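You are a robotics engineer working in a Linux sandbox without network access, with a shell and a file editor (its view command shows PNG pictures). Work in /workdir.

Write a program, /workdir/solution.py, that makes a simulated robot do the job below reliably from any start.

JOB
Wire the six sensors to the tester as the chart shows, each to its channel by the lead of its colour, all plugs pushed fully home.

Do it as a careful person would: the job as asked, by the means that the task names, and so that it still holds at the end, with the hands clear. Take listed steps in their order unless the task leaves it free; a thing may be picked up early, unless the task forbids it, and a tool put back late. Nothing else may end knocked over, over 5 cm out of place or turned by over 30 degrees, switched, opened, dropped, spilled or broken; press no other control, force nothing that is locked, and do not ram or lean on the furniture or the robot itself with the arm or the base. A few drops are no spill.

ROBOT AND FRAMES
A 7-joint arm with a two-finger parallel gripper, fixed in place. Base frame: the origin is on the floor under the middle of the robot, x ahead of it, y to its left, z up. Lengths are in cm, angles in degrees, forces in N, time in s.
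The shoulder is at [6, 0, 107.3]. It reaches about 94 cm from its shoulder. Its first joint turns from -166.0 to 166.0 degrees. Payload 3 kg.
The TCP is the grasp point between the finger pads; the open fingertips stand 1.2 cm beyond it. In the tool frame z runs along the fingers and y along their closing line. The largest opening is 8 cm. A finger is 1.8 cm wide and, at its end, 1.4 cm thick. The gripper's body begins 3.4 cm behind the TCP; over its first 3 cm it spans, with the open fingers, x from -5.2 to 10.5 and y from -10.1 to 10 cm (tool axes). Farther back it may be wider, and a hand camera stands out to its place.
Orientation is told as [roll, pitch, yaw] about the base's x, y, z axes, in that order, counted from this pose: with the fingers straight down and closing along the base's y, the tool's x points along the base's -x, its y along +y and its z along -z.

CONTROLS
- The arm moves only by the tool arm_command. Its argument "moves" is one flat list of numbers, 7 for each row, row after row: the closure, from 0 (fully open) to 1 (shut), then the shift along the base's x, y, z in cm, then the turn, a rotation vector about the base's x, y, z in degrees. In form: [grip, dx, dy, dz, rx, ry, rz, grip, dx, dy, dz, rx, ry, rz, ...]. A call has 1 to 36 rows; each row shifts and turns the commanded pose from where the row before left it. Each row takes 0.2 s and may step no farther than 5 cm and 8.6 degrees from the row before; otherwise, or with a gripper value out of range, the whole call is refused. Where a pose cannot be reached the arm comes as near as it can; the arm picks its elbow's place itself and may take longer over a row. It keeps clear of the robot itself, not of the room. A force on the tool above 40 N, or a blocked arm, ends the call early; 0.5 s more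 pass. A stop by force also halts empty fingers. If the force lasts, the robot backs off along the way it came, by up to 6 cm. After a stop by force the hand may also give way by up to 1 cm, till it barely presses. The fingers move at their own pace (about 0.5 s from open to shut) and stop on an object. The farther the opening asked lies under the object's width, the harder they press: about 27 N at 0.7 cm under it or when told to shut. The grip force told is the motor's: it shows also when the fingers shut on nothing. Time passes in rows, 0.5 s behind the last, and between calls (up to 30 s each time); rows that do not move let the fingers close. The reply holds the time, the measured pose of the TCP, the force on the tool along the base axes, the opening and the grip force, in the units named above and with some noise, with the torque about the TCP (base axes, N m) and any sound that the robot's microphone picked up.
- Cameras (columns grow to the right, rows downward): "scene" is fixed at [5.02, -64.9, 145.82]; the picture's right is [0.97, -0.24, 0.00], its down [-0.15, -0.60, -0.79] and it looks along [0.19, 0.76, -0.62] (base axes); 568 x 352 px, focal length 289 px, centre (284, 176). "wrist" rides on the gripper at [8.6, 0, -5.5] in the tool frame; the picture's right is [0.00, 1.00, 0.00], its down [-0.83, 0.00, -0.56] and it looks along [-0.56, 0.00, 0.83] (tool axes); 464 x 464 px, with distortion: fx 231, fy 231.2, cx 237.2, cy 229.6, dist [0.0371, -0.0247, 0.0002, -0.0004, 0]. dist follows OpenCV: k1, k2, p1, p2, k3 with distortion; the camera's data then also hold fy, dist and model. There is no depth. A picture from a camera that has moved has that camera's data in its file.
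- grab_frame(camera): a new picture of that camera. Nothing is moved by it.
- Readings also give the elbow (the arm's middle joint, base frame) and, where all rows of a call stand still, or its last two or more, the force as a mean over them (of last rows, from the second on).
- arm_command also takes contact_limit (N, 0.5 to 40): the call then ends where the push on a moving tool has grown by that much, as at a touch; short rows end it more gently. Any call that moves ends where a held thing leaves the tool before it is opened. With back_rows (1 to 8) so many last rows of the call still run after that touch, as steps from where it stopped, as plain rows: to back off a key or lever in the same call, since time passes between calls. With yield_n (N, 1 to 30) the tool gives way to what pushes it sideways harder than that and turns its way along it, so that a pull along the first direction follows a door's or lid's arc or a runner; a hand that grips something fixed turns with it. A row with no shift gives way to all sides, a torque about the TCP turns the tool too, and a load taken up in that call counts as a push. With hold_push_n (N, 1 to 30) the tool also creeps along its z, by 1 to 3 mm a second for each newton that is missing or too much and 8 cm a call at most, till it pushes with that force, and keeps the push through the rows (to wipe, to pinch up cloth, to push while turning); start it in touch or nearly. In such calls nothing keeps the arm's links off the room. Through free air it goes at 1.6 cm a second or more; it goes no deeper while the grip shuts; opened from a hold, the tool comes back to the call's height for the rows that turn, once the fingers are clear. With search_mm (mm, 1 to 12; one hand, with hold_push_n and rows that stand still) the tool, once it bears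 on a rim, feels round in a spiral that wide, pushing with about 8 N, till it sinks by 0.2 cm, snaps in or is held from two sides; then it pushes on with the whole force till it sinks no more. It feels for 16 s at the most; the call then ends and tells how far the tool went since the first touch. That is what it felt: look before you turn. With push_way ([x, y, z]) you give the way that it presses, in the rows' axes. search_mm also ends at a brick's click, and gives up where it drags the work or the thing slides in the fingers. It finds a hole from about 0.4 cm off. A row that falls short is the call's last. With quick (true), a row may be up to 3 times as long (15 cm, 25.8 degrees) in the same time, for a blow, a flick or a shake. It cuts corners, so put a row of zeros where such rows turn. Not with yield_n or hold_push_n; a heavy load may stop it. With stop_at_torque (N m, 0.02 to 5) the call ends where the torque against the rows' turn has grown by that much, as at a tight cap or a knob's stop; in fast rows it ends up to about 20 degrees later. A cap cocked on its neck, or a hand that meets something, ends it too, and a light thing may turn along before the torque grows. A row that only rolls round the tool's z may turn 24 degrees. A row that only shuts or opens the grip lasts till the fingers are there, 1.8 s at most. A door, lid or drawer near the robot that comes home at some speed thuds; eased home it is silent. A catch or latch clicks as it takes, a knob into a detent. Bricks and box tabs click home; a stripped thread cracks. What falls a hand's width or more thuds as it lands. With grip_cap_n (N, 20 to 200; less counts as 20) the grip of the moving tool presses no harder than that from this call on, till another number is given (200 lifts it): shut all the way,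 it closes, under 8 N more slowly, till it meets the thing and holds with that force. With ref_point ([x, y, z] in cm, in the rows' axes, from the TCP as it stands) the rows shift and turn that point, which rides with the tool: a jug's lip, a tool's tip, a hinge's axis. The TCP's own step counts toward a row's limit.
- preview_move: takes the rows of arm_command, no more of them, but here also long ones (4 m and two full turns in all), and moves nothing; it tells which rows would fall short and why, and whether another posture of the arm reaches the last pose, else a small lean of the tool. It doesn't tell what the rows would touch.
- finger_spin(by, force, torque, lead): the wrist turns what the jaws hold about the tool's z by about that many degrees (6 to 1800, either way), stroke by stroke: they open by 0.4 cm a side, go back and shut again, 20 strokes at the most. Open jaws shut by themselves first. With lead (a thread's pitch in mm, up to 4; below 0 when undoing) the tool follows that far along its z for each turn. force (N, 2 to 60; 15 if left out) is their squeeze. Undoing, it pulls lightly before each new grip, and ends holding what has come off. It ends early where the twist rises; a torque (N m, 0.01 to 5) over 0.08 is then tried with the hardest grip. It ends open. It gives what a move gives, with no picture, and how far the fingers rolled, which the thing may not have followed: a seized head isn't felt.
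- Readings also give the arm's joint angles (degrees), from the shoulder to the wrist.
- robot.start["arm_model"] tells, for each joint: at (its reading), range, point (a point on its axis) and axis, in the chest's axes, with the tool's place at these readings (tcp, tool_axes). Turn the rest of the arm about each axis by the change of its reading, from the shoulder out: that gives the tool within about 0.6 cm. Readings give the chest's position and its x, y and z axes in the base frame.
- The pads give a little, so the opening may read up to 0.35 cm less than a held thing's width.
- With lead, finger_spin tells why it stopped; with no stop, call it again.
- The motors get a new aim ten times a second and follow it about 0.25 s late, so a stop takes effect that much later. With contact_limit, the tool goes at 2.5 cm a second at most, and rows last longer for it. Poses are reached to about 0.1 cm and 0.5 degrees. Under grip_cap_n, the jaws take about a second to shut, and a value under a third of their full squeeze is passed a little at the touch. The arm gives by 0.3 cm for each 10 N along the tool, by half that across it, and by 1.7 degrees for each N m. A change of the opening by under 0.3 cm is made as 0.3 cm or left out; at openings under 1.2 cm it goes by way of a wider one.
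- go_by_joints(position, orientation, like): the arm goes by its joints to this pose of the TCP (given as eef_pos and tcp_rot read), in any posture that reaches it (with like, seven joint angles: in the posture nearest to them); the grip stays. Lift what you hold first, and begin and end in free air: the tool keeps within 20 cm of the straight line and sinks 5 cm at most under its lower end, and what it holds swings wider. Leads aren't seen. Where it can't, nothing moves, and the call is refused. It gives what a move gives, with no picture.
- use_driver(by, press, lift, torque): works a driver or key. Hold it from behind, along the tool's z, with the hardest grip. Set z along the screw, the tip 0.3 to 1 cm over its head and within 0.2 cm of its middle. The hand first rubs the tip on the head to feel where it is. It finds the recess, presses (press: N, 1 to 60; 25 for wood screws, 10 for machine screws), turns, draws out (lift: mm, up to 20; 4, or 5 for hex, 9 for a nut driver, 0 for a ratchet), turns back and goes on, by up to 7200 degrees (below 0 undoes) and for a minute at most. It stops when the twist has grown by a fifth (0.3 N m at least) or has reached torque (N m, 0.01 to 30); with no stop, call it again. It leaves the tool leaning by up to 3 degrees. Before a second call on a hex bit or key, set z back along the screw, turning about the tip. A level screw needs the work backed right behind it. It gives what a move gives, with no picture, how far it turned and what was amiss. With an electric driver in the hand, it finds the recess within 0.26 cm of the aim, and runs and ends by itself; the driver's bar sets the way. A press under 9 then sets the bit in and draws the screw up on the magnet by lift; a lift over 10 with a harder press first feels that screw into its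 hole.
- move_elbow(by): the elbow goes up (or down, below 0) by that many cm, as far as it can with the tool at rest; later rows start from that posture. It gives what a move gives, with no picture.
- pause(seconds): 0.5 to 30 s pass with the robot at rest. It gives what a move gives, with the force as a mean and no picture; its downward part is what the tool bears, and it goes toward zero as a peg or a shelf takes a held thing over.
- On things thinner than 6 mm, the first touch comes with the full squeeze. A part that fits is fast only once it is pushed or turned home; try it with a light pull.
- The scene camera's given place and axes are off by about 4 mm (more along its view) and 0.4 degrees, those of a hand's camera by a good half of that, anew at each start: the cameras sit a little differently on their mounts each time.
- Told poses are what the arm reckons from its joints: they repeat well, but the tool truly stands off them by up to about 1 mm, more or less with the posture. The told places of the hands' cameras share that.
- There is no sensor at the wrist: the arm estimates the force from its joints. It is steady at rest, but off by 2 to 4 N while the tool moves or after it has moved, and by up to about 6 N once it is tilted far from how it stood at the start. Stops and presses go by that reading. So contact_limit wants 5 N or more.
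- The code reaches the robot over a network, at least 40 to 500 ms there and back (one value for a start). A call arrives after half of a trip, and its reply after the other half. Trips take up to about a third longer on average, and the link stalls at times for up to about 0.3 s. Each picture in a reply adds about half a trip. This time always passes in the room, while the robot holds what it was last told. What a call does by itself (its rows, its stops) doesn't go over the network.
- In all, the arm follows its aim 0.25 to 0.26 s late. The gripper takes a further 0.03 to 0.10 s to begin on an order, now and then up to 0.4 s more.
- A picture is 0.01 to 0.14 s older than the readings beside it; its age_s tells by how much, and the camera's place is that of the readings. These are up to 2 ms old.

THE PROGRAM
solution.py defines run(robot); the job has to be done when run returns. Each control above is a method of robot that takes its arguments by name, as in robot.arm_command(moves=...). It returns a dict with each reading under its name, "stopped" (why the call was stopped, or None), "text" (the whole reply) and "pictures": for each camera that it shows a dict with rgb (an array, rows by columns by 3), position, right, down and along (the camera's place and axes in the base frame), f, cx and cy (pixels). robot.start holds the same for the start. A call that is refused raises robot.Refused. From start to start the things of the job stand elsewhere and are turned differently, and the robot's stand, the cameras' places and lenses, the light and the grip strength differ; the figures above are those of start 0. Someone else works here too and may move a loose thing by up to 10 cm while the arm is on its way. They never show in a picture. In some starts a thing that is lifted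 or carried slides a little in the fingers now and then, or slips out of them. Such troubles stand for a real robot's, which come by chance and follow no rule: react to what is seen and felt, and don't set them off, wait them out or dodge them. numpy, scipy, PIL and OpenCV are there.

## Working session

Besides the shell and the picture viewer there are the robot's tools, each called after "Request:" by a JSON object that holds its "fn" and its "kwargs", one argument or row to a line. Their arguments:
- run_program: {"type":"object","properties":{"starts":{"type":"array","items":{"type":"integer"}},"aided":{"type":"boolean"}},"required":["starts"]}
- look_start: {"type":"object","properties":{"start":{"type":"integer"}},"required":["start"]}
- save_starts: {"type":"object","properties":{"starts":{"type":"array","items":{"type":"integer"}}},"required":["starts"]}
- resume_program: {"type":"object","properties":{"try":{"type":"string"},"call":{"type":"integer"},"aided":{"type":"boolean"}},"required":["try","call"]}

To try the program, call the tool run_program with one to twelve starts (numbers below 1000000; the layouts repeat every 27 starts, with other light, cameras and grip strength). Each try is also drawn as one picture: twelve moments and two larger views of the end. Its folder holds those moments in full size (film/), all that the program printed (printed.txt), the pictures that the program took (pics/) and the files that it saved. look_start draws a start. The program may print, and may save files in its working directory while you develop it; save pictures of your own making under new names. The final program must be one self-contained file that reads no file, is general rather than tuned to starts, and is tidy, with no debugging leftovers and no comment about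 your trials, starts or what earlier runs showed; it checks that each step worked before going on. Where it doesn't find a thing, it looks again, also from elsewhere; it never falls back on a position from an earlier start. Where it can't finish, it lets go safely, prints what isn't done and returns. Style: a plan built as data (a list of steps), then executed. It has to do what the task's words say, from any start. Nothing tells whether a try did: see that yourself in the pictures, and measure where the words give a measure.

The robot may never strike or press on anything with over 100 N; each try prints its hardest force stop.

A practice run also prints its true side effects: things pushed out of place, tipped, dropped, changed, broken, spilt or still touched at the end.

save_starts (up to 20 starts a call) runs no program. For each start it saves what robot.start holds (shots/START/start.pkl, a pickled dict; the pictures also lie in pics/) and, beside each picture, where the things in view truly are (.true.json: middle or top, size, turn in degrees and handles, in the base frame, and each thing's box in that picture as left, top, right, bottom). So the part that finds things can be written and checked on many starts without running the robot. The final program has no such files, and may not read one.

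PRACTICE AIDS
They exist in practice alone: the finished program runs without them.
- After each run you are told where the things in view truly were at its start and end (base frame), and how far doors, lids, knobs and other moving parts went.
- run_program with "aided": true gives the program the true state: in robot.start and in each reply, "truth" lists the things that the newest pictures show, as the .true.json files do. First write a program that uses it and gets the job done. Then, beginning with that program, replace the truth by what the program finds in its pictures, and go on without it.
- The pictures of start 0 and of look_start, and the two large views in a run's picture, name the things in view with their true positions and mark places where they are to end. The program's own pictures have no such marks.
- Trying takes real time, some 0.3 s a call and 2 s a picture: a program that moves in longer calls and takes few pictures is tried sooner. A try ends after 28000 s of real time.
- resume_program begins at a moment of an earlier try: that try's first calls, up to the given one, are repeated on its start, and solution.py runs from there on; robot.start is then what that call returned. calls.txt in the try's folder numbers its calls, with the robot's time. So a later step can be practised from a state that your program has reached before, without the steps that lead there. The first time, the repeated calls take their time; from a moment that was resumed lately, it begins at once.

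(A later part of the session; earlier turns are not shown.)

```bash
cd /workdir; cat src/60_plugs.py src/70_grasps.py
```

```text
# ---------------------------------------------------------------- plugs in pictures

def eight_sided(profile):
    angles = np.radians(22.5 + 45 * np.arange(8))
    corners = np.stack([0 * angles, np.cos(angles), np.sin(angles)], axis=1) / np.cos(angles[0])
    return np.vstack([corners * radius + [x, 0, 0] for x, radius in profile])


BODY, BOOT = eight_sided(BODY_PROFILE), eight_sided(BOOT_PROFILE)


def tints(rgb, white):
    levels = cv2.GaussianBlur(np.float32(rgb / white), (0, 0), 0.5)
    red, green, blue = np.moveaxis(levels / (levels.sum(axis=-1, keepdims=True) + 0.06), -1, 0)
    return np.stack([red - green, blue - (red + green) / 2], axis=-1), levels.max(axis=-1)


class Palette:
    """Tells the leads' colours apart, given how the tester's lid and the bench look."""

    def __init__(self, view):
        lid = grid(np.outer(steps(5, 8, 0.2), [1, 0, 0]), np.outer(steps(-8, 8, 0.2), [0, 1, 0]))
        bench = grid(np.outer(steps(-20, -4, 0.5), [1, 0, 0]), np.outer(steps(-16, 16, 0.5), [0, 1, 0]))
        self.white = np.median(view.sample(lid + TESTER_TOP * UP), axis=(0, 1))
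        self.bench = np.median(tints(view.sample(bench), self.white)[0], axis=(0, 1))

    def masks(self, view):
        """For each colour and the bench, how far each pixel is of it, from 0 to 1; also each pixel's level."""
        tint, level = tints(view.rgb, self.white)
        masks = {'level': level, 'bench': np.float32(tint @ self.bench > 0.3 * self.bench @ self.bench)}
        for colour, pure in TINTS.items():
            way = pure - self.bench
            length = np.linalg.norm(way)
            share = (tint - self.bench) @ way / length ** 2
            aside = np.abs((tint - self.bench) @ [-way[1], way[0]]) / length
            if colour == 'white':
                mask = np.clip((share - 0.55) / 0.3, 0, 1) * np.clip((level - 0.3) / 0.15, 0, 1)
                mask *= np.clip((1.35 - share) / 0.15, 0, 1) * np.clip((0.07 - aside) / 0.03, 0, 1)
            else:
                off_hue = np.abs(wrap(np.degrees(np.arctan2(tint[..., 1], tint[..., 0])) - bearing(pure)))
                near = np.maximum((0.065 - aside) / 0.03, (13 - off_hue) / 5 * (share > 0.6))
                mask = np.clip((share - 0.25) / 0.5, 0, 1) * np.clip(near, 0, 1)
            masks[colour] = np.float32(mask)
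        return masks


def depth_inside(corners, pixels):
    """How many pixels deep each pixel lies in the convex hull of the corners."""
    hull = cv2.convexHull(np.float32(corners))[:, 0]
    sides = np.roll(hull, -1, axis=0) - hull
    normals = sides[:, ::-1] * np.float32([-1, 1]) / (np.linalg.norm(sides, axis=1, keepdims=True) + 1e-6)
    return (normals @ pixels.T - (hull * normals).sum(axis=1, keepdims=True)).min(axis=0)


class PlugPatch:
    """The part of a picture round a plug, against which poses of that plug are scored."""

    def __init__(self, view, masks, colour, middle, span=3.4):
        self.view = view
        self.scale = view.picture['f'] / view.camera.local(middle)[2]
        centre = view.project(middle)
        low, high = (np.clip(centre + sign * span * self.scale, 0, len(view.rgb)).astype(int) for sign in (-1, 1))
        skip = max(1, int(self.scale / 12))
        rows, columns = np.mgrid[low[1]:high[1]:skip, low[0]:high[0]:skip].reshape(2, -1)
        self.pixels = np.float32(np.c_[columns, rows])
        self.colour, self.bench, level = (masks[name][rows, columns] for name in (colour, 'bench', 'level'))
        self.black = np.clip((0.8 - level / (np.percentile(level, 60) + 0.01)) / 0.35, 0, 1)
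        self.area = 3 * (self.scale / skip) ** 2
        self.blur = 1.5 * skip

    def parts(self, plug):
        body, boot = (np.clip(depth_inside(self.view.project(plug(part)), self.pixels) / self.blur + 0.5, 0, 1)
                      for part in (BODY, BOOT))
        if plug.local(self.view.camera.position)[0] < BOOT_PROFILE[1][0]:
            return body * (1 - boot), boot
        return body, boot * (1 - body)

    def score(self, plug):
        body, boot = self.parts(plug)
        return (body @ (2 * self.colour - 1) + boot @ (2 * self.black - 1)) / self.area

    def quality(self, plug):
        """How well the colour fills the body and ends there, and how much bench shows round it."""
        depth = depth_inside(self.view.project(plug(BODY)), self.pixels) / self.scale
        rim, around = (depth < -0.15) & (depth > -0.6), (depth < -0.3) & (depth > -1.2)
        inside, spilt, bench = (mask @ part / (part.sum() + 1e-6) for mask, part in (
            (self.colour, self.parts(plug)[0]), (self.colour, rim), (self.bench, around)))
        return inside - spilt, bench


def lying(x, y, yaw, height=PLUG_RADIUS, pitch=0.0):
    return Pose([x, y, height], turn('z', yaw) @ turn('y', pitch))


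def fit_lying(patch, x, y, yaws):
    def score(numbers):
        return patch.score(lying(*numbers))

    yaw = max(yaws, key=lambda yaw: score([x, y, yaw]))
    fits = [climb(score, np.array([x, y, way]), np.array([0.3, 0.3, 8])) for way in (yaw, yaw + 180)]
    return lying(*max(fits, key=lambda fit: fit[1])[0])


def seated(socket, short=0.0):
    """The pose of a plug in a socket, `short` of being home."""
    return Pose(SOCKETS[socket] - [PLUG_FRONT + short, 0, 0], np.eye(3))


def hand_outlines(gap):
    """Corners of the convex parts of the hand that the wrist camera sees."""
    parts = [box((-2, 2), (-10, 10), (-5, -3.7))]
    for side in (1, -1):
        tip = box((-0.9, 0.9), side * (gap / 2 + np.array([0, 1.45])), (-0.6, 1.0))
        root = box((-1.1, 1.1), side * (gap / 2 + np.array([1.0, 3.0])), [-3.7])
        parts += [tip, np.vstack([tip[::2], root])]
    return parts


def hidden(view, points, filled):
    """Which points are out of the picture, or behind the hand, the rig or a plug in a socket."""
    blocked = ~view.holds(points, 6)
    pixels = np.float32(view.project(points)).reshape(-1, 2)
    outlines = [view.tool(part) for part in hand_outlines(view.picture['gap'])]
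    outlines += [box(xs, ys, (1.0, top)) for xs, ys, top in RIG_BLOCKS]
    for corners in outlines + [seated(socket)(BODY) for socket in filled]:
        if view.camera.local(corners)[:, 2].min() > 0:
            blocked |= (depth_inside(view.project(corners), pixels) > -1).reshape(blocked.shape)
    return blocked


def loose_plugs(view, masks, colours, filled):
    """The plugs of these colours that lie on the bench in a picture, as (colour, pose)."""
    step = 0.15
    span = steps(-33, 33, step)
    points = grid(np.outer(span, [1, 0, 0]), np.outer(span, [0, 1, 0])) + [*view.camera.position[:2], PLUG_RADIUS]
    shown = ~hidden(view, points, filled) & steeply_seen(view, points)
    found = []
    for colour in colours:
        plan = view.sample(points, masks[colour]) * shown
        core = cv2.GaussianBlur(plan, (0, 0), 0.45 / step) - 0.8 * cv2.GaussianBlur(plan, (0, 0), 2.0 / step)
        blobs, count = ndimage.label(core > 0.42)
        fits = []
        for row, column in ndimage.center_of_mass(core, blobs, range(1, count + 1)):
            middle = points[int(round(row)), int(round(column))]
            patch = PlugPatch(view, masks, colour, middle)
            plug = fit_lying(patch, *middle[:2], steps(0, 340, 20))
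            filling, bench = patch.quality(plug)
            if filling > 0.55 and bench > (0.5 if colour == 'white' else 0.1):
                fits.append((filling, plug))
        for _, plug in sorted(fits, key=lambda fit: -fit[0]):
            if all(np.linalg.norm(plug.position - other.position) > 1.3 for _, other in found):
                found.append((colour, plug))
    return [(colour, plug) for colour, plug in found if hidden(view, plug(BODY), filled).mean() < 0.3]


def steeply_seen(view, points):
    sight = points - view.camera.position
    return -sight[..., 2] > 0.4 * np.linalg.norm(sight, axis=-1)


def clutter(view, masks, plug, colour, along, across):
    """How much of a strip of the bench near a plug is taken by other plugs and cables."""
    points = plug(grid(np.outer(along, [1, 0, 0]), np.outer(across, [0, 1, 0])))
    local = np.abs(plug.local(points))
    own = (local[..., 1] < 1.0) | (plug.local(points)[..., 0] < -2.0) & (local[..., 1] < 1.5)
    return np.max([view.sample(points, masks[other]) * ~(own & (other == colour)) for other in TINTS], axis=0).mean()


def fit_held(view, masks, colour, grip):
    """The pose of a held plug in the tool frame, starting from `grip`, and how well it shows."""
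    patch = PlugPatch(view.in_hand(), masks, colour, grip.position, span=2.2)

    def posed(numbers):
        return grip @ Pose([numbers[0], 0, numbers[1]], turn('y', numbers[2]))

    def score(numbers):
        return patch.score(posed(numbers)) - 0.1 * numbers[0] ** 2

    starts = [np.array([0, rise, pitch]) for rise in steps(-0.8, 0.4, 0.2) for pitch in steps(-30, 30, 6.0)]
    numbers, _ = climb(score, max(starts, key=score), np.array([0.2, 0.1, 3]))
    return posed(numbers), patch.quality(posed(numbers))[0]


def fit_seated(view, masks, colour, socket):
    """How far short of home the plug in a socket is, or None if none of that colour shows there."""
    patch = PlugPatch(view, masks, colour, seated(socket).position)

    def posed(numbers):
        return seated(socket, numbers[0]).shifted([0, numbers[1], 0])

    numbers, _ = climb(lambda numbers: patch.score(posed(numbers)), np.zeros(2), np.array([0.3, 0.1]))
    return numbers[0] if patch.quality(posed(numbers))[0] > 0.5 and abs(numbers[1]) < 0.4 else None


# ---------------------------------------------------------------- room for the hand

def hand_points(gap):
    """Points on the hand's underside and its fingers, in the tool frame."""
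    parts = [box(steps(-5.2, 3.4, 1.0), steps(-10.1, 10.1, 1.0), [-3.4]), box((10.5, 7), (-4.5, 0, 4.5), [-4.3])]
    for side in (1, -1):
        parts += [box((-0.9, 0, 0.9), side * (gap / 2 + np.array([0, 0.7, width])), [z])
                  for z, width in ((1.2, 1.4), (-0.6, 1.5), (-2.0, 2.3), (-3.4, 3.0))]
    return np.vstack(parts)


HAND = hand_points(WORK_GAP)


def clearance(tool, filled):
    """The least distance of the hand from the bench, the rig and the plugs in the filled sockets."""
    points = tool(HAND)
    blocks = RIG_BLOCKS + [((-4.2, 0), SOCKET_Y[socket] + np.array([-0.7, 0.7]), SOCKET_HEIGHT + 0.7)
                           for socket in filled]
    least = points[HAND[:, 2] < 0, 2].min()
    for xs, ys, top in blocks:
        outside = np.maximum([xs[0], ys[0], -np.inf] - points, points - [xs[1], ys[1], top])
        least = min(least, (np.linalg.norm(np.maximum(outside, 0), axis=1) + np.minimum(outside.max(axis=1), 0)).min())
    return least


class Grasp:
    """A way to take a plug: where along it, and how the hand is turned, leant and rolled."""

    def __init__(self, along, twist, lean, roll=0.0):
        self.along, self.twist, self.lean, self.roll = along, twist, lean, roll
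        self.by_boot = along < BODY_PROFILE[0][0]
        self.fit_to_insert = not self.by_boot and abs(twist) <= 30 and lean >= 20 and roll == 0

    def tool(self, plug):
        axes = tool_axes(plug.yaw + self.twist, self.lean, self.roll)
        lowest = (box((-0.9, 0.9), (-2.2, 2.2), [1.2]) @ axes.T)[:, 2].min()
        return Pose([*plug([self.along, 0, 0])[:2], (0.15 if self.by_boot else TIP_HEIGHT) - lowest], axes)

    def held(self, plug):
        """The plug's pose in the tool frame, once the fingers have turned it into line."""
        tool = self.tool(plug)
        yaw = plug.yaw + (180 if abs(self.twist) > 90 else 0)
        yaw = plug.yaw + wrap(plug.yaw + self.twist - yaw)
        return tool.inverse() @ lying(*(tool.position - self.along * heading(yaw))[:2], yaw)

    @property
    def awkwardness(self):
        return (abs(self.along + 0.3) / 2 + (wrap(2 * self.twist) / 50) ** 2 + abs(self.lean - 20) / 20
                + abs(self.roll) / 10 + 2 * (abs(self.twist) > 90) + 4 * (not self.fit_to_insert))


TIP_HEIGHT = 0.35
GRASPS = sorted([Grasp(along, twist, lean) for along in (-0.3, -0.8, 0.1) for twist in steps(-30, 30, 7.5)
                 for lean in (20, 25)]
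                + [Grasp(along, way + twist, lean, roll) for along in (0.8, -0.3, -2.7) for way in (0, 180)
                   for twist in steps(-45, 45, 15.0) for lean in (-15, 0, 12, 25) for roll in (-12, 0, 12)],
                key=lambda grasp: grasp.awkwardness)
```

```bash
cd /workdir; cat src/80_job.py src/90_run.py; cat dev/mk dev/t_log.py dev/lg dev/sv dev/rs dev/b.py
```

```text
# ---------------------------------------------------------------- the job

class Job:
    """What is known of the bench, and the steps that wire it."""

    def __init__(self, robot):
        self.arm = Arm(robot)
        self.views = []
        self.palette = None
        self.wiring = {}
        self.filled = {}
        self.loose = []
        self.held = None

    # Finding the rig and reading the chart.

    def look_from(self, x, y, z, yaw, lean):
        tool = Pose([x, y, z], tool_axes(yaw, lean))
        while self.arm.reach_margin(tool) < 0.5:
            tool = tool.shifted(-heading(bearing(tool.position - self.arm.shoulder)))
        self.arm.travel(tool)
        return self.arm.look()

    def find_rig(self):
        first = bearing(self.arm.pose.position - SHOULDER)
        for facing, distance, rise in itertools.product(first + np.array([-10, -45, 25, -80, 60]), (38, 46), [5]):
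            self.arm.go(Pose(SHOULDER + distance * heading(facing) + rise * UP, tool_axes(facing, 12)))
            self.views.append(self.arm.look())
            rig, fit = search_rig(self.views[-1], facing)
            if fit > 0.82:
                self.arm.work_in(rig)
                return
        raise Unfinished('the tester was not found')

    def measure_rig(self):
        stands = [(-12, -4, 15, 30, 0), (-9, -23, 11, 0, 20), (-9, 0, 11, 0, 20), (-12, 4, 15, -30, 0),
                  (-10, 23, 11, 0, 20)]
        for shift in (0, -2, 2):
            lid_view = self.look_from(-16 + shift, 0, 28, 0, 15)
            views = [lid_view] + [self.look_from(x + shift, y + shift, *rest) for x, y, *rest in stands]
            self.views += views
            rig, _ = fit_rig([lid_view], level_pose(np.zeros(4)))
            found = calibrate(views, np.max([view.grey() for view in self.views], axis=0), rig)
            if found:
                self.arm.mount, rig = found
                self.arm.work_in(self.arm.frame @ rig)
                self.palette = Palette(lid_view.mounted(self.arm.mount).within(rig))
                return
        raise Unfinished('the sockets could not be measured')

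    def read_chart(self):
        evidence = 0
        for stand in [(-4, 0, 33, 0, 30), (0, 0, 38, 0, 22), (-2, 8, 36, 0, 27), (-2, -8, 36, 0, 27),
                      (-10, 0, 40, 0, 25)]:
            evidence = evidence + chart_evidence(self.look_from(*stand))
            orders, leads = zip(*map(match_rows, evidence))
            if min(leads) > 0.13:
                self.wiring = {list(PRINT_COLOURS)[colour]: sorted([SOCKET_NAMES.index(SENSORS[letter]),
                                                                    SOCKET_NAMES.index(CHANNELS[digit])])
                               for letter, colour, digit in zip(*orders)}
                return
        raise Unfinished('the chart could not be read')

    # Keeping track of the loose plugs.

    def open_sockets(self, colour):
        return [socket for socket in self.wiring[colour] if socket not in self.filled]

    def plugs(self, colour):
        """The loose plugs of a colour, from left to right."""
        return sorted((plug for other, plug in self.loose if other == colour), key=lambda plug: -plug.position[1])

    def note_plugs(self, view):
        """Bring the list of loose plugs up to date with a picture; returns its masks."""
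        masks = self.palette.masks(view)
        colours = [colour for colour in self.wiring if self.open_sockets(colour)]
        found = loose_plugs(view, masks, colours, self.filled)
        kept = [(colour, plug) for colour, plug in self.loose
                if (hidden(view, plug(BODY), self.filled).mean() >= 0.3 or not steeply_seen(view, plug.position))
                and all(np.linalg.norm(plug.position - other.position) > 1.5 for _, other in found)]
        self.loose = []
        for colour, plug in found + kept:
            if len(self.plugs(colour)) < len(self.open_sockets(colour)):
                self.loose.append((colour, plug))
        return masks

    def look_down_on(self, point):
        """A picture of a place, from as straight above as the arm can reach."""
        yaw = bearing(point - self.arm.shoulder)
        for back, lean in ((2, -5), (5, 5), (9, 15), (14, 20), (20, 25)):
            axes = tool_axes(0.0 if back < 5 else yaw, lean)
            place = point - back * heading(yaw) - axes @ self.arm.mount.position
            tool = Pose([*place[:2], TRAVEL_HEIGHT + 1], axes)
            if self.arm.reach_margin(tool) > 0.7:
                break
        self.arm.travel(tool)
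        view = self.arm.look()
        return view, self.note_plugs(view)

    def survey(self, colours=None):
        """Look over the bench until all loose plugs of these colours are found."""
        self.arm.grip(WORK_GAP)
        stands = [(-15, 27, 24, 0, -5), (-12, 0, 24, 0, -10), (-12, -27, 24, 0, -10), (-6, -14, 17, 0, -5),
                  (-6, 14, 17, 0, -5), (-22, 42, 20, 20, 5), (-16, -44, 20, 0, -5), (-22, 0, 14, 0, 15)]
        for stand in stands:
            self.note_plugs(self.look_from(*stand))
            if all(len(self.plugs(colour)) == len(self.open_sockets(colour)) for colour in colours or self.wiring):
                return

    # Taking a plug and laying it down.

    def has_room(self, tool, least=0.35):
        return (self.arm.reach_margin(tool) > 0.5 and abs(self.arm.wrist_turn(tool)) < 150
                and clearance(tool, self.filled) > least)

    def choose_grasp(self, colour, plug, view, masks, failed):
        """The grasp with room for the hand that is least awkward and least hindered by cables."""
        others = [other(box((-1.2, 0, 1.2), [0], [0]))[:, :2] for _, other in self.loose if other is not plug]
        hindrance = {}
        for along in {grasp.along for grasp in GRASPS}:
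            under = along + steps(-0.9, 1.3, 0.1)
            hindrance[along] = (60 * clutter(view, masks, plug, colour, under, steps(-0.4, 0.4, 0.1))
                                + 5 * clutter(view, masks, plug, colour, under, steps(-2.8, 2.8, 0.1))
                                + 6 * sum(abs(along - other) < 1 for other in failed))
        best, least = None, np.inf
        for grasp in GRASPS:
            cost, tool = grasp.awkwardness + hindrance[grasp.along], grasp.tool(plug)
            if cost < least and self.has_room(tool):
                tips = tool(HAND[HAND[:, 2] > 0])[:, None, :2]
                cost += 8 * any(np.linalg.norm(tips - other, axis=-1).min() < 0.8 for other in others)
                if cost < least:
                    best, least = grasp, cost
        return best

    def nearest(self, colour, place, within):
        plugs = [plug for plug in self.plugs(colour) if np.linalg.norm(plug.position - place.position) < within]
        return min(plugs, key=lambda plug: np.linalg.norm(plug.position - place.position), default=None)

    def take(self, colour, plug, grasp):
        """Close the fingers on a plug; False, with the hand open, if they did not get just that."""
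        self.arm.travel(grasp.tool(plug).shifted(7 * UP))
        self.note_plugs(self.arm.look())
        again = self.nearest(colour, plug, 1.0)
        if again and abs(wrap(again.yaw - plug.yaw)) < 12 and self.has_room(grasp.tool(again), 0.1):
            tool = grasp.tool(again)
            self.arm.go(tool.shifted(2.5 * UP), stride=2.0)
            if self.arm.go(tool, stride=0.5, contact_limit=9):
                self.arm.grip(0.0)
                low, high = (0.15, 1.3) if grasp.by_boot else (1.1, 1.48)
                if low < self.arm.opening < high:
                    self.held = grasp.held(again)
                    self.loose = [entry for entry in self.loose if entry[1] is not again]
                    return True
                self.arm.grip(WORK_GAP)
        return False

    def free_place(self, colour, near, view, masks):
        """A pose on the bare bench near `near` at which the held plug can be laid down."""
        best, least = None, np.inf
        for x, y, yaw in itertools.product(steps(-8, -22, 2.0), near.position[1] + steps(-10, 10, 2.0),
                                           (0, -20, 20, -45, 45, -90, 90)):
            plug = lying(x, y, yaw)
            way = np.linalg.norm(plug.position - near.position)
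            cost = abs(way - 7) / 4 + abs(yaw) / 15 + abs(wrap(yaw - near.yaw)) / 60
            if cost < least and self.has_room(plug @ self.held.inverse()) and self.has_room(GRASPS[0].tool(plug), 1):
                cost += 3 * hidden(view, plug.position[None], self.filled)[0]
                cost += 3 * (self.arm.reach_margin(GRASPS[0].tool(plug)) < 2)
                room = plug(grid(np.outer(steps(-3, 3, 0.2), [1, 0, 0]), np.outer(steps(-3, 3, 0.2), [0, 1, 0])))
                cost += 25 * (1 - view.sample(room, masks['bench']).mean())
                if cost < least:
                    best, least = plug, cost
        return best or lying(-12, near.position[1], near.yaw)

    def lay_down(self, colour, plug):
        tool = plug @ self.held.inverse()
        self.arm.go(Pose(self.arm.aim.position, self.arm.aim.axes).shifted(max(4 - self.arm.aim.position[2], 0) * UP))
        self.arm.travel(tool.shifted(2.5 * UP), stride=2.0)
        self.arm.go(tool.shifted(0.1 * UP), stride=0.5, contact_limit=7)
        self.let_go()
        self.loose.append((colour, plug))

    def let_go(self):
        self.arm.grip(WORK_GAP)
        self.held = None
        self.arm.go(self.arm.aim.shifted(3 * UP), stride=1.0)

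    # Putting a plug into its socket.

    def check_hold(self, colour):
        """Measure how the plug sits between the fingers; False if it has gone or sits badly."""
        if self.arm.opening < 1.0:
            return False
        view = self.arm.look()
        fit_held(view, self.palette.masks(view), colour, self.held)
        return True

    def before_socket(self, socket, short):
        """The tool's pose with the held plug `short` of home, rolled as far as reach demands."""
        def tool(roll, short):
            return seated(socket, short) @ Pose(np.zeros(3), turn('x', roll)) @ self.held.inverse()

        def worth(roll):
            room = clearance(tool(roll, 0), self.filled)
            return min(self.arm.reach_margin(tool(roll, -0.8)), 1.5) + 3 * min(room, 0.3) - abs(roll) / 100

        return tool(max(steps(-20, 20, 5.0), key=worth), short)

    def insert(self, colour, socket):
        """Carry the held plug to a socket and push it home; False if it did not go in."""
        self.arm.go(self.arm.aim.shifted(4 * UP), stride=1.0)
        if not self.check_hold(colour):
            return False
        self.arm.travel(self.before_socket(socket, 3.0).shifted(4 * UP), stride=2.0)
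        for _ in range(3):
            if not self.check_hold(colour):
                return False
            self.arm.go(self.before_socket(socket, 2.0), self.before_socket(socket, 1.3), stride=1.0, contact_limit=12)
            if not self.check_hold(colour):
                return False
            self.arm.feel_home(28, 5)
            short = seated(socket).position[0] - (self.arm.pose @ self.held).position[0]
            if 'snap' in self.arm.heard or short < 0.3:
                self.arm.go(self.arm.aim)
                self.let_go()
                self.filled[socket] = colour
                return True
            self.arm.go(self.arm.aim.shifted([-1.5, 0, 0]), stride=0.5)
        return False

    def is_home(self, socket):
        view, masks = self.look_down_on(SOCKETS[socket] - [4, 0, 0])
        short = fit_seated(view, masks, self.filled[socket], socket)
        return short is not None and short < 0.3

    def next_plug(self, colour):
        """The plug to take and its socket, so that the lead's ends do not cross."""
        plugs, sockets = self.plugs(colour), self.open_sockets(colour)
        if len(plugs) < len(sockets):
            return plugs[0], min(sockets, key=lambda socket: abs(SOCKET_Y[socket] - plugs[0].position[1]))
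        leftward = np.mean(SOCKET_Y[sockets]) > np.mean([plug.position[1] for plug in plugs])
        return (plugs[0], sockets[0]) if leftward else (plugs[-1], sockets[-1])

    def connect(self, colour):
        """Put both plugs of a lead into their sockets."""
        failed = []
        for _ in range(8):
            if not self.open_sockets(colour):
                return
            if not self.plugs(colour):
                self.survey([colour])
            if not self.plugs(colour):
                return
            view, masks = self.look_down_on(self.next_plug(colour)[0].position)
            if not self.plugs(colour):
                continue
            plug, socket = self.next_plug(colour)
            if np.linalg.norm(plug.position[:2] - view.camera.position[:2]) > 8:
                view, masks = self.look_down_on(plug.position)
                plug = self.nearest(colour, plug, 3)
            grasp = plug and self.choose_grasp(colour, plug, view, masks, failed)
            if not grasp:
                continue
            if not self.take(colour, plug, grasp):
                failed.append(grasp.along)
            elif grasp.fit_to_insert and self.insert(colour, socket):
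                failed = []
                self.is_home(socket)
            elif self.arm.opening > 0.1:
                failed = []
                self.lay_down(colour, self.free_place(colour, plug, view, masks))
            else:
                self.let_go()

    def order(self):
        return sorted(self.wiring, key=lambda colour: -max([plug.position[0] for plug in self.plugs(colour)],
                                                           default=-99))


def run(robot):
    job = Job(robot)
    try:
        for step in (job.find_rig, job.measure_rig, job.read_chart, job.survey):
            step()
        for colour in job.order():
            job.connect(colour)
        job.look_from(-16, 0, 28, 0, 0)
    except Unfinished as trouble:
        print('Not done:', trouble)
    print('open', [SOCKET_NAMES[s] for s in range(12) if s not in job.filled])
#!/bin/sh
cd /workdir; cat src/[1-9]*.py dev/t_log.py "$@" > solution.py; python3 -c "import solution" && rm -rf __pycache__


import pickle, time, traceback
_LOG=[]; _V=[]; _S={'depth':0,'call':0,'t':0,'truth':None,'stack':[]}
def _f(a):
    if isinstance(a,Pose):
        if a.axes[2,2]<-0.5: return f'T({a.position[0]:.2f},{a.position[1]:.2f},{a.position[2]:.2f} y{wrap(bearing(a.axes[:,1])-90):.0f} l{np.degrees(np.arcsin(-a.axes[2,0])):.0f} r{np.degrees(np.arcsin(a.axes[2,1])):.0f})'
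        return f'P({a.position[0]:.2f},{a.position[1]:.2f},{a.position[2]:.2f} y{a.yaw:.0f} p{-np.degrees(np.arcsin(a.axes[2,0])):.0f})'
    if isinstance(a,Grasp): return f'G({a.along},tw{a.twist:.0f},l{a.lean},r{a.roll:.0f})'
    if isinstance(a,(View,dict,Job,Arm)): return ''
    if isinstance(a,(float,np.floating)): return f'{a:.2f}'
    if isinstance(a,np.ndarray): return str(a.round(1).tolist()) if a.size<7 else ''
    if isinstance(a,(list,tuple)): return '['+','.join(map(_f,a))+']'
    return str(a)
def _log(s):
    with open('o.txt','a') as f: f.write(f"{_S['call']:4d} {_S['t']:6.1f} "+' '*_S['depth']+s+'\n')
def _wrap(fn,name,enter):
    def g(*a,**k):
        args=','.join(x for x in map(_f,a) if x)
        if enter: _log(f'{name}({args})')
        _S['depth']+=1; _S['stack'].append(name)
        try: r=fn(*a,**k)
        finally: _S['depth']-=1; _S['stack'].pop()
        if not enter: _log(f'{name}({args}) -> {_f(r)}')
        elif r is not None: _log(f'{name} -> {_f(r)}')
        return r
    return g
for _n in 'connect take insert lay_down survey press_home free_plug check_all pull_out'.split():
    if hasattr(Job,_n): setattr(Job,_n,_wrap(getattr(Job,_n),_n,True))
for _n in 'choose_grasp free_place order is_home shortfall'.split():
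    if hasattr(Job,_n): setattr(Job,_n,_wrap(getattr(Job,_n),_n,False))
for _n in 'fit_held fit_seated'.split(): globals()[_n]=_wrap(globals()[_n],_n,False)
_look=Arm.look
def _look2(self):
    v=_look(self); j=_S.get('job')
    _V.append(dict(call=_S['call'],tag='/'.join(_S['stack']),pic={k:x for k,x in v.picture.items() if k!='rgb'},jpg=cv2.imencode('.png',v.rgb)[1],tool=(v.tool.position,v.tool.axes),mount=(v.mount.position,v.mount.axes),frame=(self.frame.position,self.frame.axes),truth=_S['truth'],
      held=j.held and (j.held.position,j.held.axes),filled=dict(j.filled),colour=_S.get('colour'),pal=j.palette and (j.palette.white,j.palette.bench)))
    return v
Arm.look=_look2
_con=Job.connect
def _con2(self,colour,*a): _S['colour']=colour; return _con(self,colour,*a)
Job.connect=_con2
_init=Job.__init__
def _init2(self,robot): _init(self,robot); _S['job']=self
Job.__init__=_init2
class _R:
    def __init__(s,r): s.r=r; s.start=r.start; s.Refused=r.Refused
    def __getattr__(s,n):
        def g(**k):
            r=getattr(s.r,n)(**k); _S['call']+=1; _S['t']=r.get('clock',_S['t'])
            if n=='grab_frame': _S['truth']=r.get('truth')
            elif n!='preview_move':
                a=_S['job'].arm; old=a.reading; a.reading=r
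                if r['stopped'] or r.get('heard') or 'out of reach' in r['text'] or (a.gap==0 and old['finger_gap']>2) or 'hold_push_n' in k or np.linalg.norm(a.force)>7:
                    _log(f"* {_f(a.pose)} F{_f(a.force)} gap {r['finger_gap']:.2f} g{r['gripper_force']:.0f} {r.get('heard','')} {str(r['stopped'] or '')[:70]} {r.get('the tool went since the first touch','')}"+(' OOR' if 'out of reach' in r['text'] else ''))
                a.reading=old
            return r
        return g
_run=run
def run(robot):
    try: _run(_R(robot))
    except Exception: _log(traceback.format_exc()); raise
    finally:
        _log('end'); pickle.dump(_V,open('V.pkl','wb'))
#!/bin/sh
# lg RUN [from to]
awk -v a=${2:-0} -v b=${3:-9999} '$1>=a && $1<=b' /workdir/runs/$1/o.txt | sed -E 's/stopped in row [0-9]+: //; s/it sank and bears again, or is held from two si[a-z,; ]*/sank /; s/the force on the tool changed by as much as was ask[a-z ]*/touch/; s/,0\.70 / /g; s/ p-0\)/)/g; s/ r-?0\)/)/; s/^ *([0-9]+) +[0-9.]+/\1/' | grep -v -E 'take\(|is_home|take -> True' | cut -c1-170
#!/usr/bin/env python3
import sys; sys.path.insert(0,'/workdir/dev')
from tst import *
run=sys.argv[1]; V=loadV(run); sel=[]
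for a in sys.argv[2].split(','):
    lo,hi=(a.split('-')*2)[:2]; sel+=[v for v in V if int(lo)<=v.call<=int(hi)]
k=float(sys.argv[3]) if len(sys.argv)>3 else 1
n=min(len(sel),int(1900/(464*k)))
save('a',sheet([up(v.rgb[:424],k,txt=f'{v.call}') for v in sel],n)); print([v.call for v in sel])
#!/usr/bin/env python3
# rs RUN CALL bodyfile : builds solution.py that resumes at a grab_frame call
import sys,os; sys.path.insert(0,'/workdir/dev')
from tst import *
V=loadV(sys.argv[1]); v=[v for v in V if v.call==int(sys.argv[2])][0]; d=v.d
L=lambda p:f'Pose({np.array(p[0]).tolist()},{np.array(p[1]).tolist()})'
code=f'''

def _restore(robot):
    job=Job(robot); a=job.arm; a.work_in({L(d['frame'])}); a.mount={L(d['mount'])}; a.gap={'0.0' if d['held'] else 'WORK_GAP'}
    job.palette=Palette.__new__(Palette); job.palette.white=np.array({d['pal'][0].tolist()}); job.palette.bench=np.array({d['pal'][1].tolist()})
    job.wiring=dict(yellow=[0,3],blue=[1,5],red=[2,6],purple=[4,9],white=[8,10],orange=[7,11]); job.filled={d['filled']}
    job.held={L(d['held']) if d['held'] else None}
    _S['call']={d['call']}
    return job
def _run(robot):
    job=_restore(robot); arm=job.arm
'''+''.join('    '+l for l in open(sys.argv[3]))
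open('/tmp/t_res.py','w').write(code); os.system('/workdir/dev/mk /tmp/t_res.py')
view,masks=job.look_down_on(np.array([-11,4,0.]))
plug=job.plugs('purple')[0]
job.take('purple',plug,GRASPS[0])
p=arm.aim.position
for z,lean,x in ((6,25,-10),(12,45,-8),(20,55,-7),(28,55,-7),(36,55,-8),(44,55,-10),(52,55,-12)):
    ok=arm.go(Pose([x,p[1],z],tool_axes(0,lean)),stride=1,contact_limit=8)
    _log(f'{z} {ok} {_f(arm.force)} {arm.opening}'); arm.look(); robot.grab_frame(camera='scene')
    if not ok: break
arm.go(Pose([-12,p[1],52],tool_axes(0,-20))); arm.look()
for x,y,z in ((-22,-15,50),(-22,-15,45),(-20,-11,38),(-16,-5,28),(-10,1,16),(-5,6.6,9)):
    ok=arm.go(Pose([x,y,z],tool_axes(0,20 if z<20 else 0)),stride=1.5); arm.look(); robot.grab_frame(camera='scene')
```

```bash
cd /workdir; cat src/40_rig.py src/50_chart.py; cat dev/tst.py dev/held.py dev/geo.py; ls runs shots
```

```text
# ---------------------------------------------------------------- tester and sensors

def lid_pattern(step):
    """Points on the tester's lid in the rig frame, and how light each one is."""
    points = grid(np.outer(steps(0.4, 12.4, step), [1, 0, 0]), np.outer(steps(-14, 14, step), [0, 1, 0]))
    x, y = points[..., 0], points[..., 1]
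    off_label = np.abs(y[..., None] - SOCKET_Y[ON_TESTER]).min(axis=-1)
    labels = np.clip((1.4 - np.maximum(np.abs(x - 2.4), off_label)) / step + 0.5, 0, 1)
    strip = np.clip(np.minimum(1.1 - np.abs(x - 10.4), 10 - np.abs(y)) / step + 0.5, 0, 1)
    light = cv2.GaussianBlur((1 - 0.7 * labels - 0.6 * strip).astype(np.float32), (0, 0), 0.25 / step)
    return points + TESTER_TOP * UP, light


def fit_rig(views, rig):
    """Refine the rig's pose on the pattern of the tester's lid; also tells how well it fits."""
    points, light = lid_pattern(0.2)
    reds = [cv2.GaussianBlur(view.rgb[..., 0].astype(np.float32), (0, 0), 0.8) for view in views]

    def score(numbers):
        lid = level_pose(numbers)(points)
        return np.mean([likeness(view.sample(lid, red), light) for view, red in zip(views, reds)])

    numbers = np.r_[rig.position, rig.yaw]
    for _ in range(2):
        numbers, fit = climb(score, numbers, np.array([0.6, 0.6, 0.6, 2.0]))
    return level_pose(numbers), fit


def search_rig(view, facing):
    """The best match for the tester's lid at any bench height, and how well it fits."""
    step = 0.4
    points, light = lid_pattern(step)
    red = view.rgb[..., 0].astype(np.float32)
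    middle = SHOULDER + 68 * heading(facing)
    span = steps(-52, 52, step)
    centre = (len(span) - 1) / 2
    grain = np.random.default_rng(0).normal(0, 4, (len(span), len(span))).astype(np.float32)
    matches = []
    for height in SHOULDER[2] + steps(-36, -12, 2.0):
        plan = view.sample(grid(np.outer(span, [1, 0, 0]), np.outer(span, [0, 1, 0]))
                           + [middle[0], middle[1], height], red)
        for yaw in facing + steps(-70, 70, 5.0):
            turned = cv2.warpAffine(plan, cv2.getRotationMatrix2D((centre, centre), -yaw, 1), plan.shape)
            _, fit, _, (column, row) = cv2.minMaxLoc(cv2.matchTemplate(turned + grain, light,
                                                                       cv2.TM_CCOEFF_NORMED))
            corner = turn('z', yaw) @ ([span[row], span[column], 0] - points[0, 0])
            matches.append((fit, level_pose([*(corner + [middle[0], middle[1], height]), yaw])))
    matches.sort(key=lambda match: -match[0])
    return max((fit_rig([view], rig) for _, rig in matches[:4]), key=lambda found: found[1])


def find_ring(view, rig, socket, span):
    """The pixel of a socket's ring, or None if none shows within `span` of its place."""
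    centre = rig(SOCKETS[socket])
    step = 0.05
    across = steps(-1.25, 1.25, step)
    radius = np.hypot(*np.meshgrid(across, across))
    if ON_TESTER[socket]:
        pattern = (radius > 1.03) | ((radius < 0.63) & (radius > 0.33))
    else:
        pattern = (radius > 0.4) & (radius < 0.92)
    pattern = cv2.GaussianBlur(pattern.astype(np.float32), (0, 0), 1.4)
    wide = steps(-1.25 - span, 1.25 + span, step)
    points = centre + grid(np.outer(wide, UP), np.outer(wide, rig.axes[:, 1]))
    sight = centre - view.camera.position
    if not view.holds(centre, 14) or sight @ rig.axes[:, 0] < 0.5 * np.linalg.norm(sight):
        return None
    fits = cv2.matchTemplate(view.sample(points, view.grey()), pattern, cv2.TM_CCOEFF_NORMED)
    row, column = np.unravel_index(fits.argmax(), fits.shape)
    if fits[row, column] < 0.8 or not 0 < min(row, column) <= max(row, column) < len(fits) - 1:
        return None
    offset = [step * (index + 0.5 * (a - c) / (a - 2 * b + c)) - span
              for index, (a, b, c) in ((row, fits[row - 1:row + 2, column]),
                                       (column, fits[row, column - 1:column + 2]))]
    return view.project(centre + offset[0] * UP + offset[1] * rig.axes[:, 1])


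def find_pad_edges(view, lightest):
    """Edges of the open finger pads: where each is in the tool frame, and its pixel and normal."""
    edges = []
    for side in (1, -1):
        for point, normal, length in PAD_EDGES:
            point, normal = np.array(point) * [1, side, 1], np.array(normal) * [1, side, 1]
            across = steps(-0.45, 0.45, 0.01)
            along = np.outer(steps(-length, length, 0.05) / 2, np.cross(normal, [1, 0, 0]))
            profile = view.sample(point + grid(along, np.outer(across, normal)), lightest).mean(axis=0)
            rise = np.maximum(np.gradient(ndimage.gaussian_filter1d(profile, 2)), 1e-6)
            weight = rise ** 2 * (np.abs(across - across[rise.argmax()]) < 0.065)
            pixel = view.project(point + normal * (across @ weight) / weight.sum())
            way = view.project(point + 0.01 * normal) - view.project(point)
            edges.append((point, pixel, way / np.linalg.norm(way)))
    return edges


def calibrate(views, lightest, rig):
    """The camera's pose on the tool and the rig's pose, from socket rings and finger pads."""
    mount = views[0].mount

    def misses(numbers):
        new_mount = mount @ small_pose(numbers)
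        sockets = level_pose(numbers[6:])(SOCKETS)
        seen = [view.mounted(new_mount) for view in views]
        hand = views[0].mounted(new_mount).in_hand()
        return np.concatenate([seen[index].project(sockets[socket]) - pixel for index, socket, pixel in rings]
                              + [[2 * (hand.project(point) - pixel) @ way for point, pixel, way in edges],
                                 0.3 * numbers[:6]])

    numbers = np.r_[np.zeros(6), rig.position, rig.yaw]
    edges = []
    for span in (1.2, 0.4, 0.3):
        rig, new_mount = level_pose(numbers[6:]), mount @ small_pose(numbers)
        rings = [(index, socket, find_ring(view.mounted(new_mount), rig, socket, span))
                 for index, view in enumerate(views) for socket in range(len(SOCKETS))]
        rings = [ring for ring in rings if ring[2] is not None]
        if len(rings) < 15:
            return None
        if span < 1:
            edges = find_pad_edges(views[0].mounted(new_mount).in_hand(), lightest)
        numbers = optimize.least_squares(misses, numbers, loss='soft_l1', f_scale=0.3).x
    if np.median(np.abs(misses(numbers))) > 0.5:
        return None
    return mount @ small_pose(numbers), level_pose(numbers[6:])


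# ---------------------------------------------------------------- the chart

def chart_points(upward, leftward):
    return grid(np.outer(upward, CHART_SLOPE), np.outer(leftward, [0, 1, 0]))


def chart_pattern(step):
    """Points on the chart in its own frame, and how much ink a chart has there."""
    upward, leftward = steps(29.5, 7, step), steps(19, -19, step)
    up, left = np.meshgrid(upward, leftward, indexing='ij')
    ink = np.zeros(up.shape, np.float32)
    blocks = [(28.6, 0, 0.8, 18.4, 0.5)] + [(26.2, column, 0.6, 3.5, 0.5) for column in (15.4, 0, -15.2)]
    for row in CHART_ROWS:
        blocks += [(row, LETTER_COLUMN, 1.2, 0.7, 0.8), (row, DIGIT_COLUMN, 1.2, 0.7, 0.8),
                   (row, 0, 0.45, 11.6, 0.7), (row, 0, 1.15, 5.0, 0.7)]
    for row, column, half_height, half_width, amount in blocks:
        inside = np.minimum(half_height - np.abs(up - row), half_width - np.abs(left - column))
        ink = np.maximum(ink, amount * np.clip(inside / step + 0.5, 0, 1).astype(np.float32))
    return chart_points(upward, leftward), cv2.GaussianBlur(ink, (0, 0), 0.2 / step)


def find_chart(view):
    """The chart's pose behind the tester, and how well it fits."""
    step = 0.25
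    points, ink = chart_pattern(step)
    dark = -view.rgb.min(axis=2).astype(np.float32)
    upward, leftward = steps(31, 5.5, step), steps(44, -44, step)
    grain = np.random.default_rng(0).normal(0, 3, (len(upward), len(leftward))).astype(np.float32)
    matches = []
    for depth, yaw in itertools.product(steps(10, 34, 1.5), steps(-21, 21, 3.0)):
        plane = level_pose([depth, 0, 0, yaw])
        face = view.sample(plane(chart_points(upward, leftward)), dark) + grain
        _, fit, _, (column, row) = cv2.minMaxLoc(cv2.matchTemplate(face, ink, cv2.TM_CCOEFF_NORMED))
        corner = plane(chart_points(upward[[row]], leftward[[column]])[0, 0] - points[0, 0])
        matches.append((fit, [*corner, yaw]))
    numbers, fit = climb(lambda numbers: likeness(view.sample(level_pose(numbers)(points), dark), ink),
                         np.array(max(matches)[1]), np.array([0.6, 0.3, 0.3, 2.0]))
    return level_pose(numbers), fit


def sign_fits(view, chart, row, column, signs):
    """How much the sign in one place of the chart looks like each of `signs`; zero if like none."""
    step = 0.05
    patch = view.sample(chart(chart_points(row + steps(1.75, -1.75, step), column + steps(1.25, -1.25, step))),
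                        -view.grey())
    fits = []
    for sign in signs:
        drawn = np.zeros((59, 37), np.float32)
        for stroke in STROKES[sign]:
            points = [(18 + 2.0 * (int(x) - 4.5), 29 - 4.7 * (int(y) - 4.5)) for x, y in stroke.split()]
            cv2.polylines(drawn, [np.round(points).astype(np.int32)], False, 1.0, 7)
        fits.append(max(cv2.matchTemplate(patch, cv2.GaussianBlur(drawn, (0, 0), blur), cv2.TM_CCOEFF_NORMED).max()
                        for blur in (2.5, 4.0)))
    return np.array(fits) * (max(fits) > 0.85)


def colour_fits(view, chart, row):
    """How much the bar in one row of the chart looks like each colour."""
    along = np.r_[steps(6, 10.5, 0.25), steps(-6, -10.5, 0.25)]
    bar = view.sample(chart(chart_points(row + steps(-0.1, 0.2, 0.1), along)))
    paper = view.sample(chart(chart_points(row + np.array([1.1, -1.1]), along)))
    tint = np.median(bar, axis=(0, 1)) / np.maximum(np.median(paper, axis=(0, 1)), 1)
    return [1 - np.linalg.norm(tint - colour) for colour in PRINT_COLOURS.values()]


def match_rows(fits):
    """The best one-to-one choice for the rows, and its lead over the next best."""
    orders = np.array(list(itertools.permutations(range(len(fits)))))
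    totals = fits[np.arange(len(fits)), orders].sum(axis=1)
    second, best = np.argsort(totals)[-2:]
    return orders[best], totals[best] - totals[second]


def chart_evidence(view):
    """Fits of letters, colours and digits for each row of the chart; zero for hidden rows."""
    chart, fit = find_chart(view)
    evidence = np.zeros((3, len(CHART_ROWS), 6))
    for index, row in enumerate(CHART_ROWS if fit > 0.55 else []):
        sight = chart((row - 1.5) * CHART_SLOPE) - view.camera.position
        if (view.camera.position + sight * (TESTER_DEPTH - view.camera.position[0]) / sight[0])[2] > TESTER_TOP:
            evidence[:, index] = [sign_fits(view, chart, row, LETTER_COLUMN, SENSORS),
                                  colour_fits(view, chart, row),
                                  sign_fits(view, chart, row, DIGIT_COLUMN, CHANNELS)]
    return evidence
import glob
exec(''.join(open(f).read() for f in sorted(glob.glob('/workdir/src/[1-8]*.py'))))
import geo, pickle, json, time
from geo import save, up, sheet
np.set_printoptions(suppress=True,linewidth=200,precision=2)
def loadD(d):
    D=pickle.load(open(glob.glob(f'/workdir/runs/{d}/D.pkl')[0],'rb'))
    D['m0']=Pose(*D['mount'])
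    D['V']=[(t,View(p,Pose(a,b),D['m0'])) for t,p,a,b in D['views']]
    D['G']=[(t,View(p,given_camera(p)@D['m0'].inverse(),D['m0'])) for t,p,a,b in D['views']]
    D['rig0']=level_pose([*D['rig'][0],D['rig'][1]])
    return D
ST=[0,1,3,6,9,10,13,16,20,22,24,26]
def cal(s):
    D=loadD(f'007_start{s}'); o=pickle.load(open('/workdir/dev/ba2.pkl','rb'))[s,'V']
    m=Pose(*o[:2]); rig=level_pose([*o[2],o[3]])
    for t,v in D['V']: v.picture['gap']={'g3':3,'g0':0}.get(t,8)
    return [(t,v.mounted(m).within(rig)) for t,v in D['V']],rig
def truth(s,rig):
    n={}
    for f in glob.glob(f'/workdir/shots/{s%27}/pics/*.true.json'):
        for t in json.load(open(f))['things']:
            if 'plug' in t['name']: n[(t['name'],*t['centre'])]=t
    return [(t['name'].split()[0],rig.local(t['centre']),wrap(t['yaw']+90-rig.yaw),t['tilt']) for t in n.values()]
def draw(im,view,plug,k,c=(255,255,255)):
    for part in (BODY,BOOT):
        h=cv2.convexHull(np.float32((view.project(plug(part))+0.5)*k-0.5))
        cv2.polylines(im,[np.round(h*16).astype(np.int32)],True,c,1,cv2.LINE_AA,4)
def crop(view,plug,span=3.2,n=200,txt=None,rgb=None):
    c=view.project(plug.position); r=span*view.picture['f']/view.camera.local(plug.position)[2]; k=n/(2*r)
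    M=np.float32([[k,0,n/2-k*c[0]],[0,k,n/2-k*c[1]]]); im=cv2.warpAffine(np.ascontiguousarray(view.rgb if rgb is None else rgb),M,(n,n),flags=cv2.INTER_CUBIC)
    for part in (BODY,BOOT):
        h=cv2.convexHull(np.float32((view.project(plug(part))-c)*k+n/2))
        cv2.polylines(im,[np.round(h*16).astype(np.int32)],True,(0,255,255),1,cv2.LINE_AA,4)
    im=np.ascontiguousarray(im[::-1,::-1])
    if txt: cv2.putText(im,str(txt),(2,12),0,0.42,(255,255,255),1,cv2.LINE_AA)
    return im
def loadV(run):
    out=[]
    for d in pickle.load(open(glob.glob(f'/workdir/runs/{run}/V.pkl')[0],'rb')):
        v=View({**d['pic'],'rgb':cv2.imdecode(d['jpg'],1)},Pose(*d['tool']),Pose(*d['mount'])); v.d=d; v.call=d['call']; v.tag=d['tag']
        v.frame=Pose(*d['frame']); v.held=d['held'] and Pose(*d['held'])
        if d['pal']: v.pal=Palette.__new__(Palette); v.pal.white,v.pal.bench=d['pal']
        out.append(v)
    return out
def true_plugs(v):
    out=[]
    for t in (v.d['truth'] or []) if isinstance(v.d['truth'],list) else (v.d['truth'] or {}).get('things',[]):
        if 'plug' in t['name']: out.append((t['name'].split()[0],v.frame.local(t['centre']),wrap(t['yaw']+90-v.frame.yaw),t['tilt']))
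    return out
from tst import *
import sys
ims=[]
for run in sys.argv[1:]:
  for v in loadV(run):
    if v.held is None or not v.tag.endswith(('insert','free_plug')) or v.picture['gap']<1: continue
    c=v.d['colour']; m=v.pal.masks(v); g,q=fit_held(v,m,c,v.held); d=v.held.inverse()@g
    P=v.tool@g; N=v.tool@v.held
    T=[t for t in true_plugs(v) if t[0]==c and np.linalg.norm(t[1]-P.position)<2]
    pit=-np.degrees(np.arcsin(d.axes[2,0]))
    s=f'{d.position[0]:.2f} {d.position[2]:.2f} {pit:.0f} q{q:.2f}'
    tr=f'{N.local(T[0][1])} {T[0][3]}' if T else ''
    im=crop(v.in_hand(),g,span=1.9,n=190,txt=s); cv2.putText(im,f'{v.call} {tr}',(2,184),0,0.36,(255,255,0),1,cv2.LINE_AA); ims.append(im)
save('a',sheet(ims[:70],10)); print(len(ims))
import numpy as np, cv2, pickle, json
def cam_R(p): return np.array([p['right'],p['down'],p['along']],float)
def project(p,P):
    P=np.asarray(P,float); q=(P-np.asarray(p['position']))@cam_R(p).T
    z=np.maximum(q[...,2],1e-3)
    x=q[...,0]/z; y=q[...,1]/z
    if 'dist' in p:
        k1,k2,p1,p2,k3=p['dist']; r2=np.minimum(x*x+y*y,2.5)
        s=1+k1*r2+k2*r2*r2+k3*r2**3
        x,y=x*s+2*p1*x*y+p2*(r2+2*x*x), y*s+p1*(r2+2*y*y)+2*p2*x*y
    return np.stack([p['f']*x+p['cx'],p.get('fy',p['f'])*y+p['cy']],-1)
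def ray(p,uv):
    uv=np.asarray(uv,float)
    xd=(uv[...,0]-p['cx'])/p['f']; yd=(uv[...,1]-p['cy'])/p.get('fy',p['f'])
    x,y=xd.copy(),yd.copy()
    if 'dist' in p:
        k1,k2,p1,p2,k3=p['dist']
        for _ in range(10):
            r2=x*x+y*y; s=1+k1*r2+k2*r2*r2+k3*r2**3
            x,y=(xd-2*p1*x*y-p2*(r2+2*x*x))/s,(yd-p1*(r2+2*y*y)-2*p2*x*y)/s
    d=np.stack([x,y,np.ones_like(x)],-1)@cam_R(p)
    return d/np.linalg.norm(d,axis=-1,keepdims=True)
def tri(obs):
    A=np.zeros((3,3));b=np.zeros(3)
    for p,uv in obs:
        d=ray(p,uv);M=np.eye(3)-np.outer(d,d);A+=M;b+=M@np.asarray(p['position'])
    X=np.linalg.solve(A,b)
    return X,[np.round(project(p,X)-uv,1) for p,uv in obs]
def warp(p,o,u,v,w,h,res):
    a=np.arange(int(w/res))*res;b=np.arange(int(h/res))*res
    P=np.asarray(o)+a[None,:,None]*np.asarray(u)+b[:,None,None]*np.asarray(v)
    uv=project(p,P).astype(np.float32)
    return cv2.remap(p['rgb'],uv[...,0],uv[...,1],cv2.INTER_CUBIC)
def start(i): return pickle.load(open(f'/workdir/shots/{i}/start.pkl','rb'))
def save(n,im): cv2.imwrite(f'/workdir/v/{n}.png',np.ascontiguousarray(im[:,:,::-1]) if im.ndim==3 else im)
def pics(run,cam='wrist'):
    import glob,os
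    out={}
    for f in sorted(glob.glob(f'/workdir/runs/{run}*/pics/*_{cam}.json')):
        p=json.load(open(f)); p['rgb']=cv2.imread(f[:-5]+'.png')[:,:,::-1].copy()
        out[int(os.path.basename(f).split('_')[0])]=p
    return out
def sheet(ims,n):
    ims=list(ims)
    while len(ims)%n: ims.append(np.zeros_like(ims[0]))
    return np.vstack([np.hstack(ims[i:i+n]) for i in range(0,len(ims),n)])
def up(im,k,flip=True,txt=None):
    im=cv2.resize(np.ascontiguousarray(im[::-1,::-1] if flip else im),None,fx=k,fy=k,interpolation=cv2.INTER_CUBIC)
    if txt is not None: cv2.putText(im,str(txt),(5,im.shape[0]-8),0,0.7,(255,255,0),2)
    return im
def scatter(sets,xr,yr,n=600):
    im=np.full((n,n,3),255,np.uint8)
    for k in range(11):
        q=int(k*(n-1)/10); im[q]=225; im[:,q]=225
        cv2.putText(im,f'{xr[0]+(xr[1]-xr[0])*k/10:.3g}',(q,n-4),0,0.35,(0,0,0)); cv2.putText(im,f'{yr[1]-(yr[1]-yr[0])*k/10:.3g}',(2,q+10),0,0.35,(0,0,0))
    for x,y,c in sets:
        i=np.clip((yr[1]-y)/(yr[1]-yr[0])*(n-1),0,n-1).astype(int); j=np.clip((x-xr[0])/(xr[1]-xr[0])*(n-1),0,n-1).astype(int)
        im[i,j]=c
    return im
runs:
002_start1
004_start0
005_start0
006_start0
007_start0
007_start1
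007_start10
007_start13
007_start16
007_start20
007_start22
007_start24
007_start26
007_start3
007_start6
007_start9
008_start13
008_start3
009_start13

shots:
0
1
10
11
12
13
14
15
16
17
18
19
2
20
21
22
23
24
25
26
3
4
5
6
7
8
9
```

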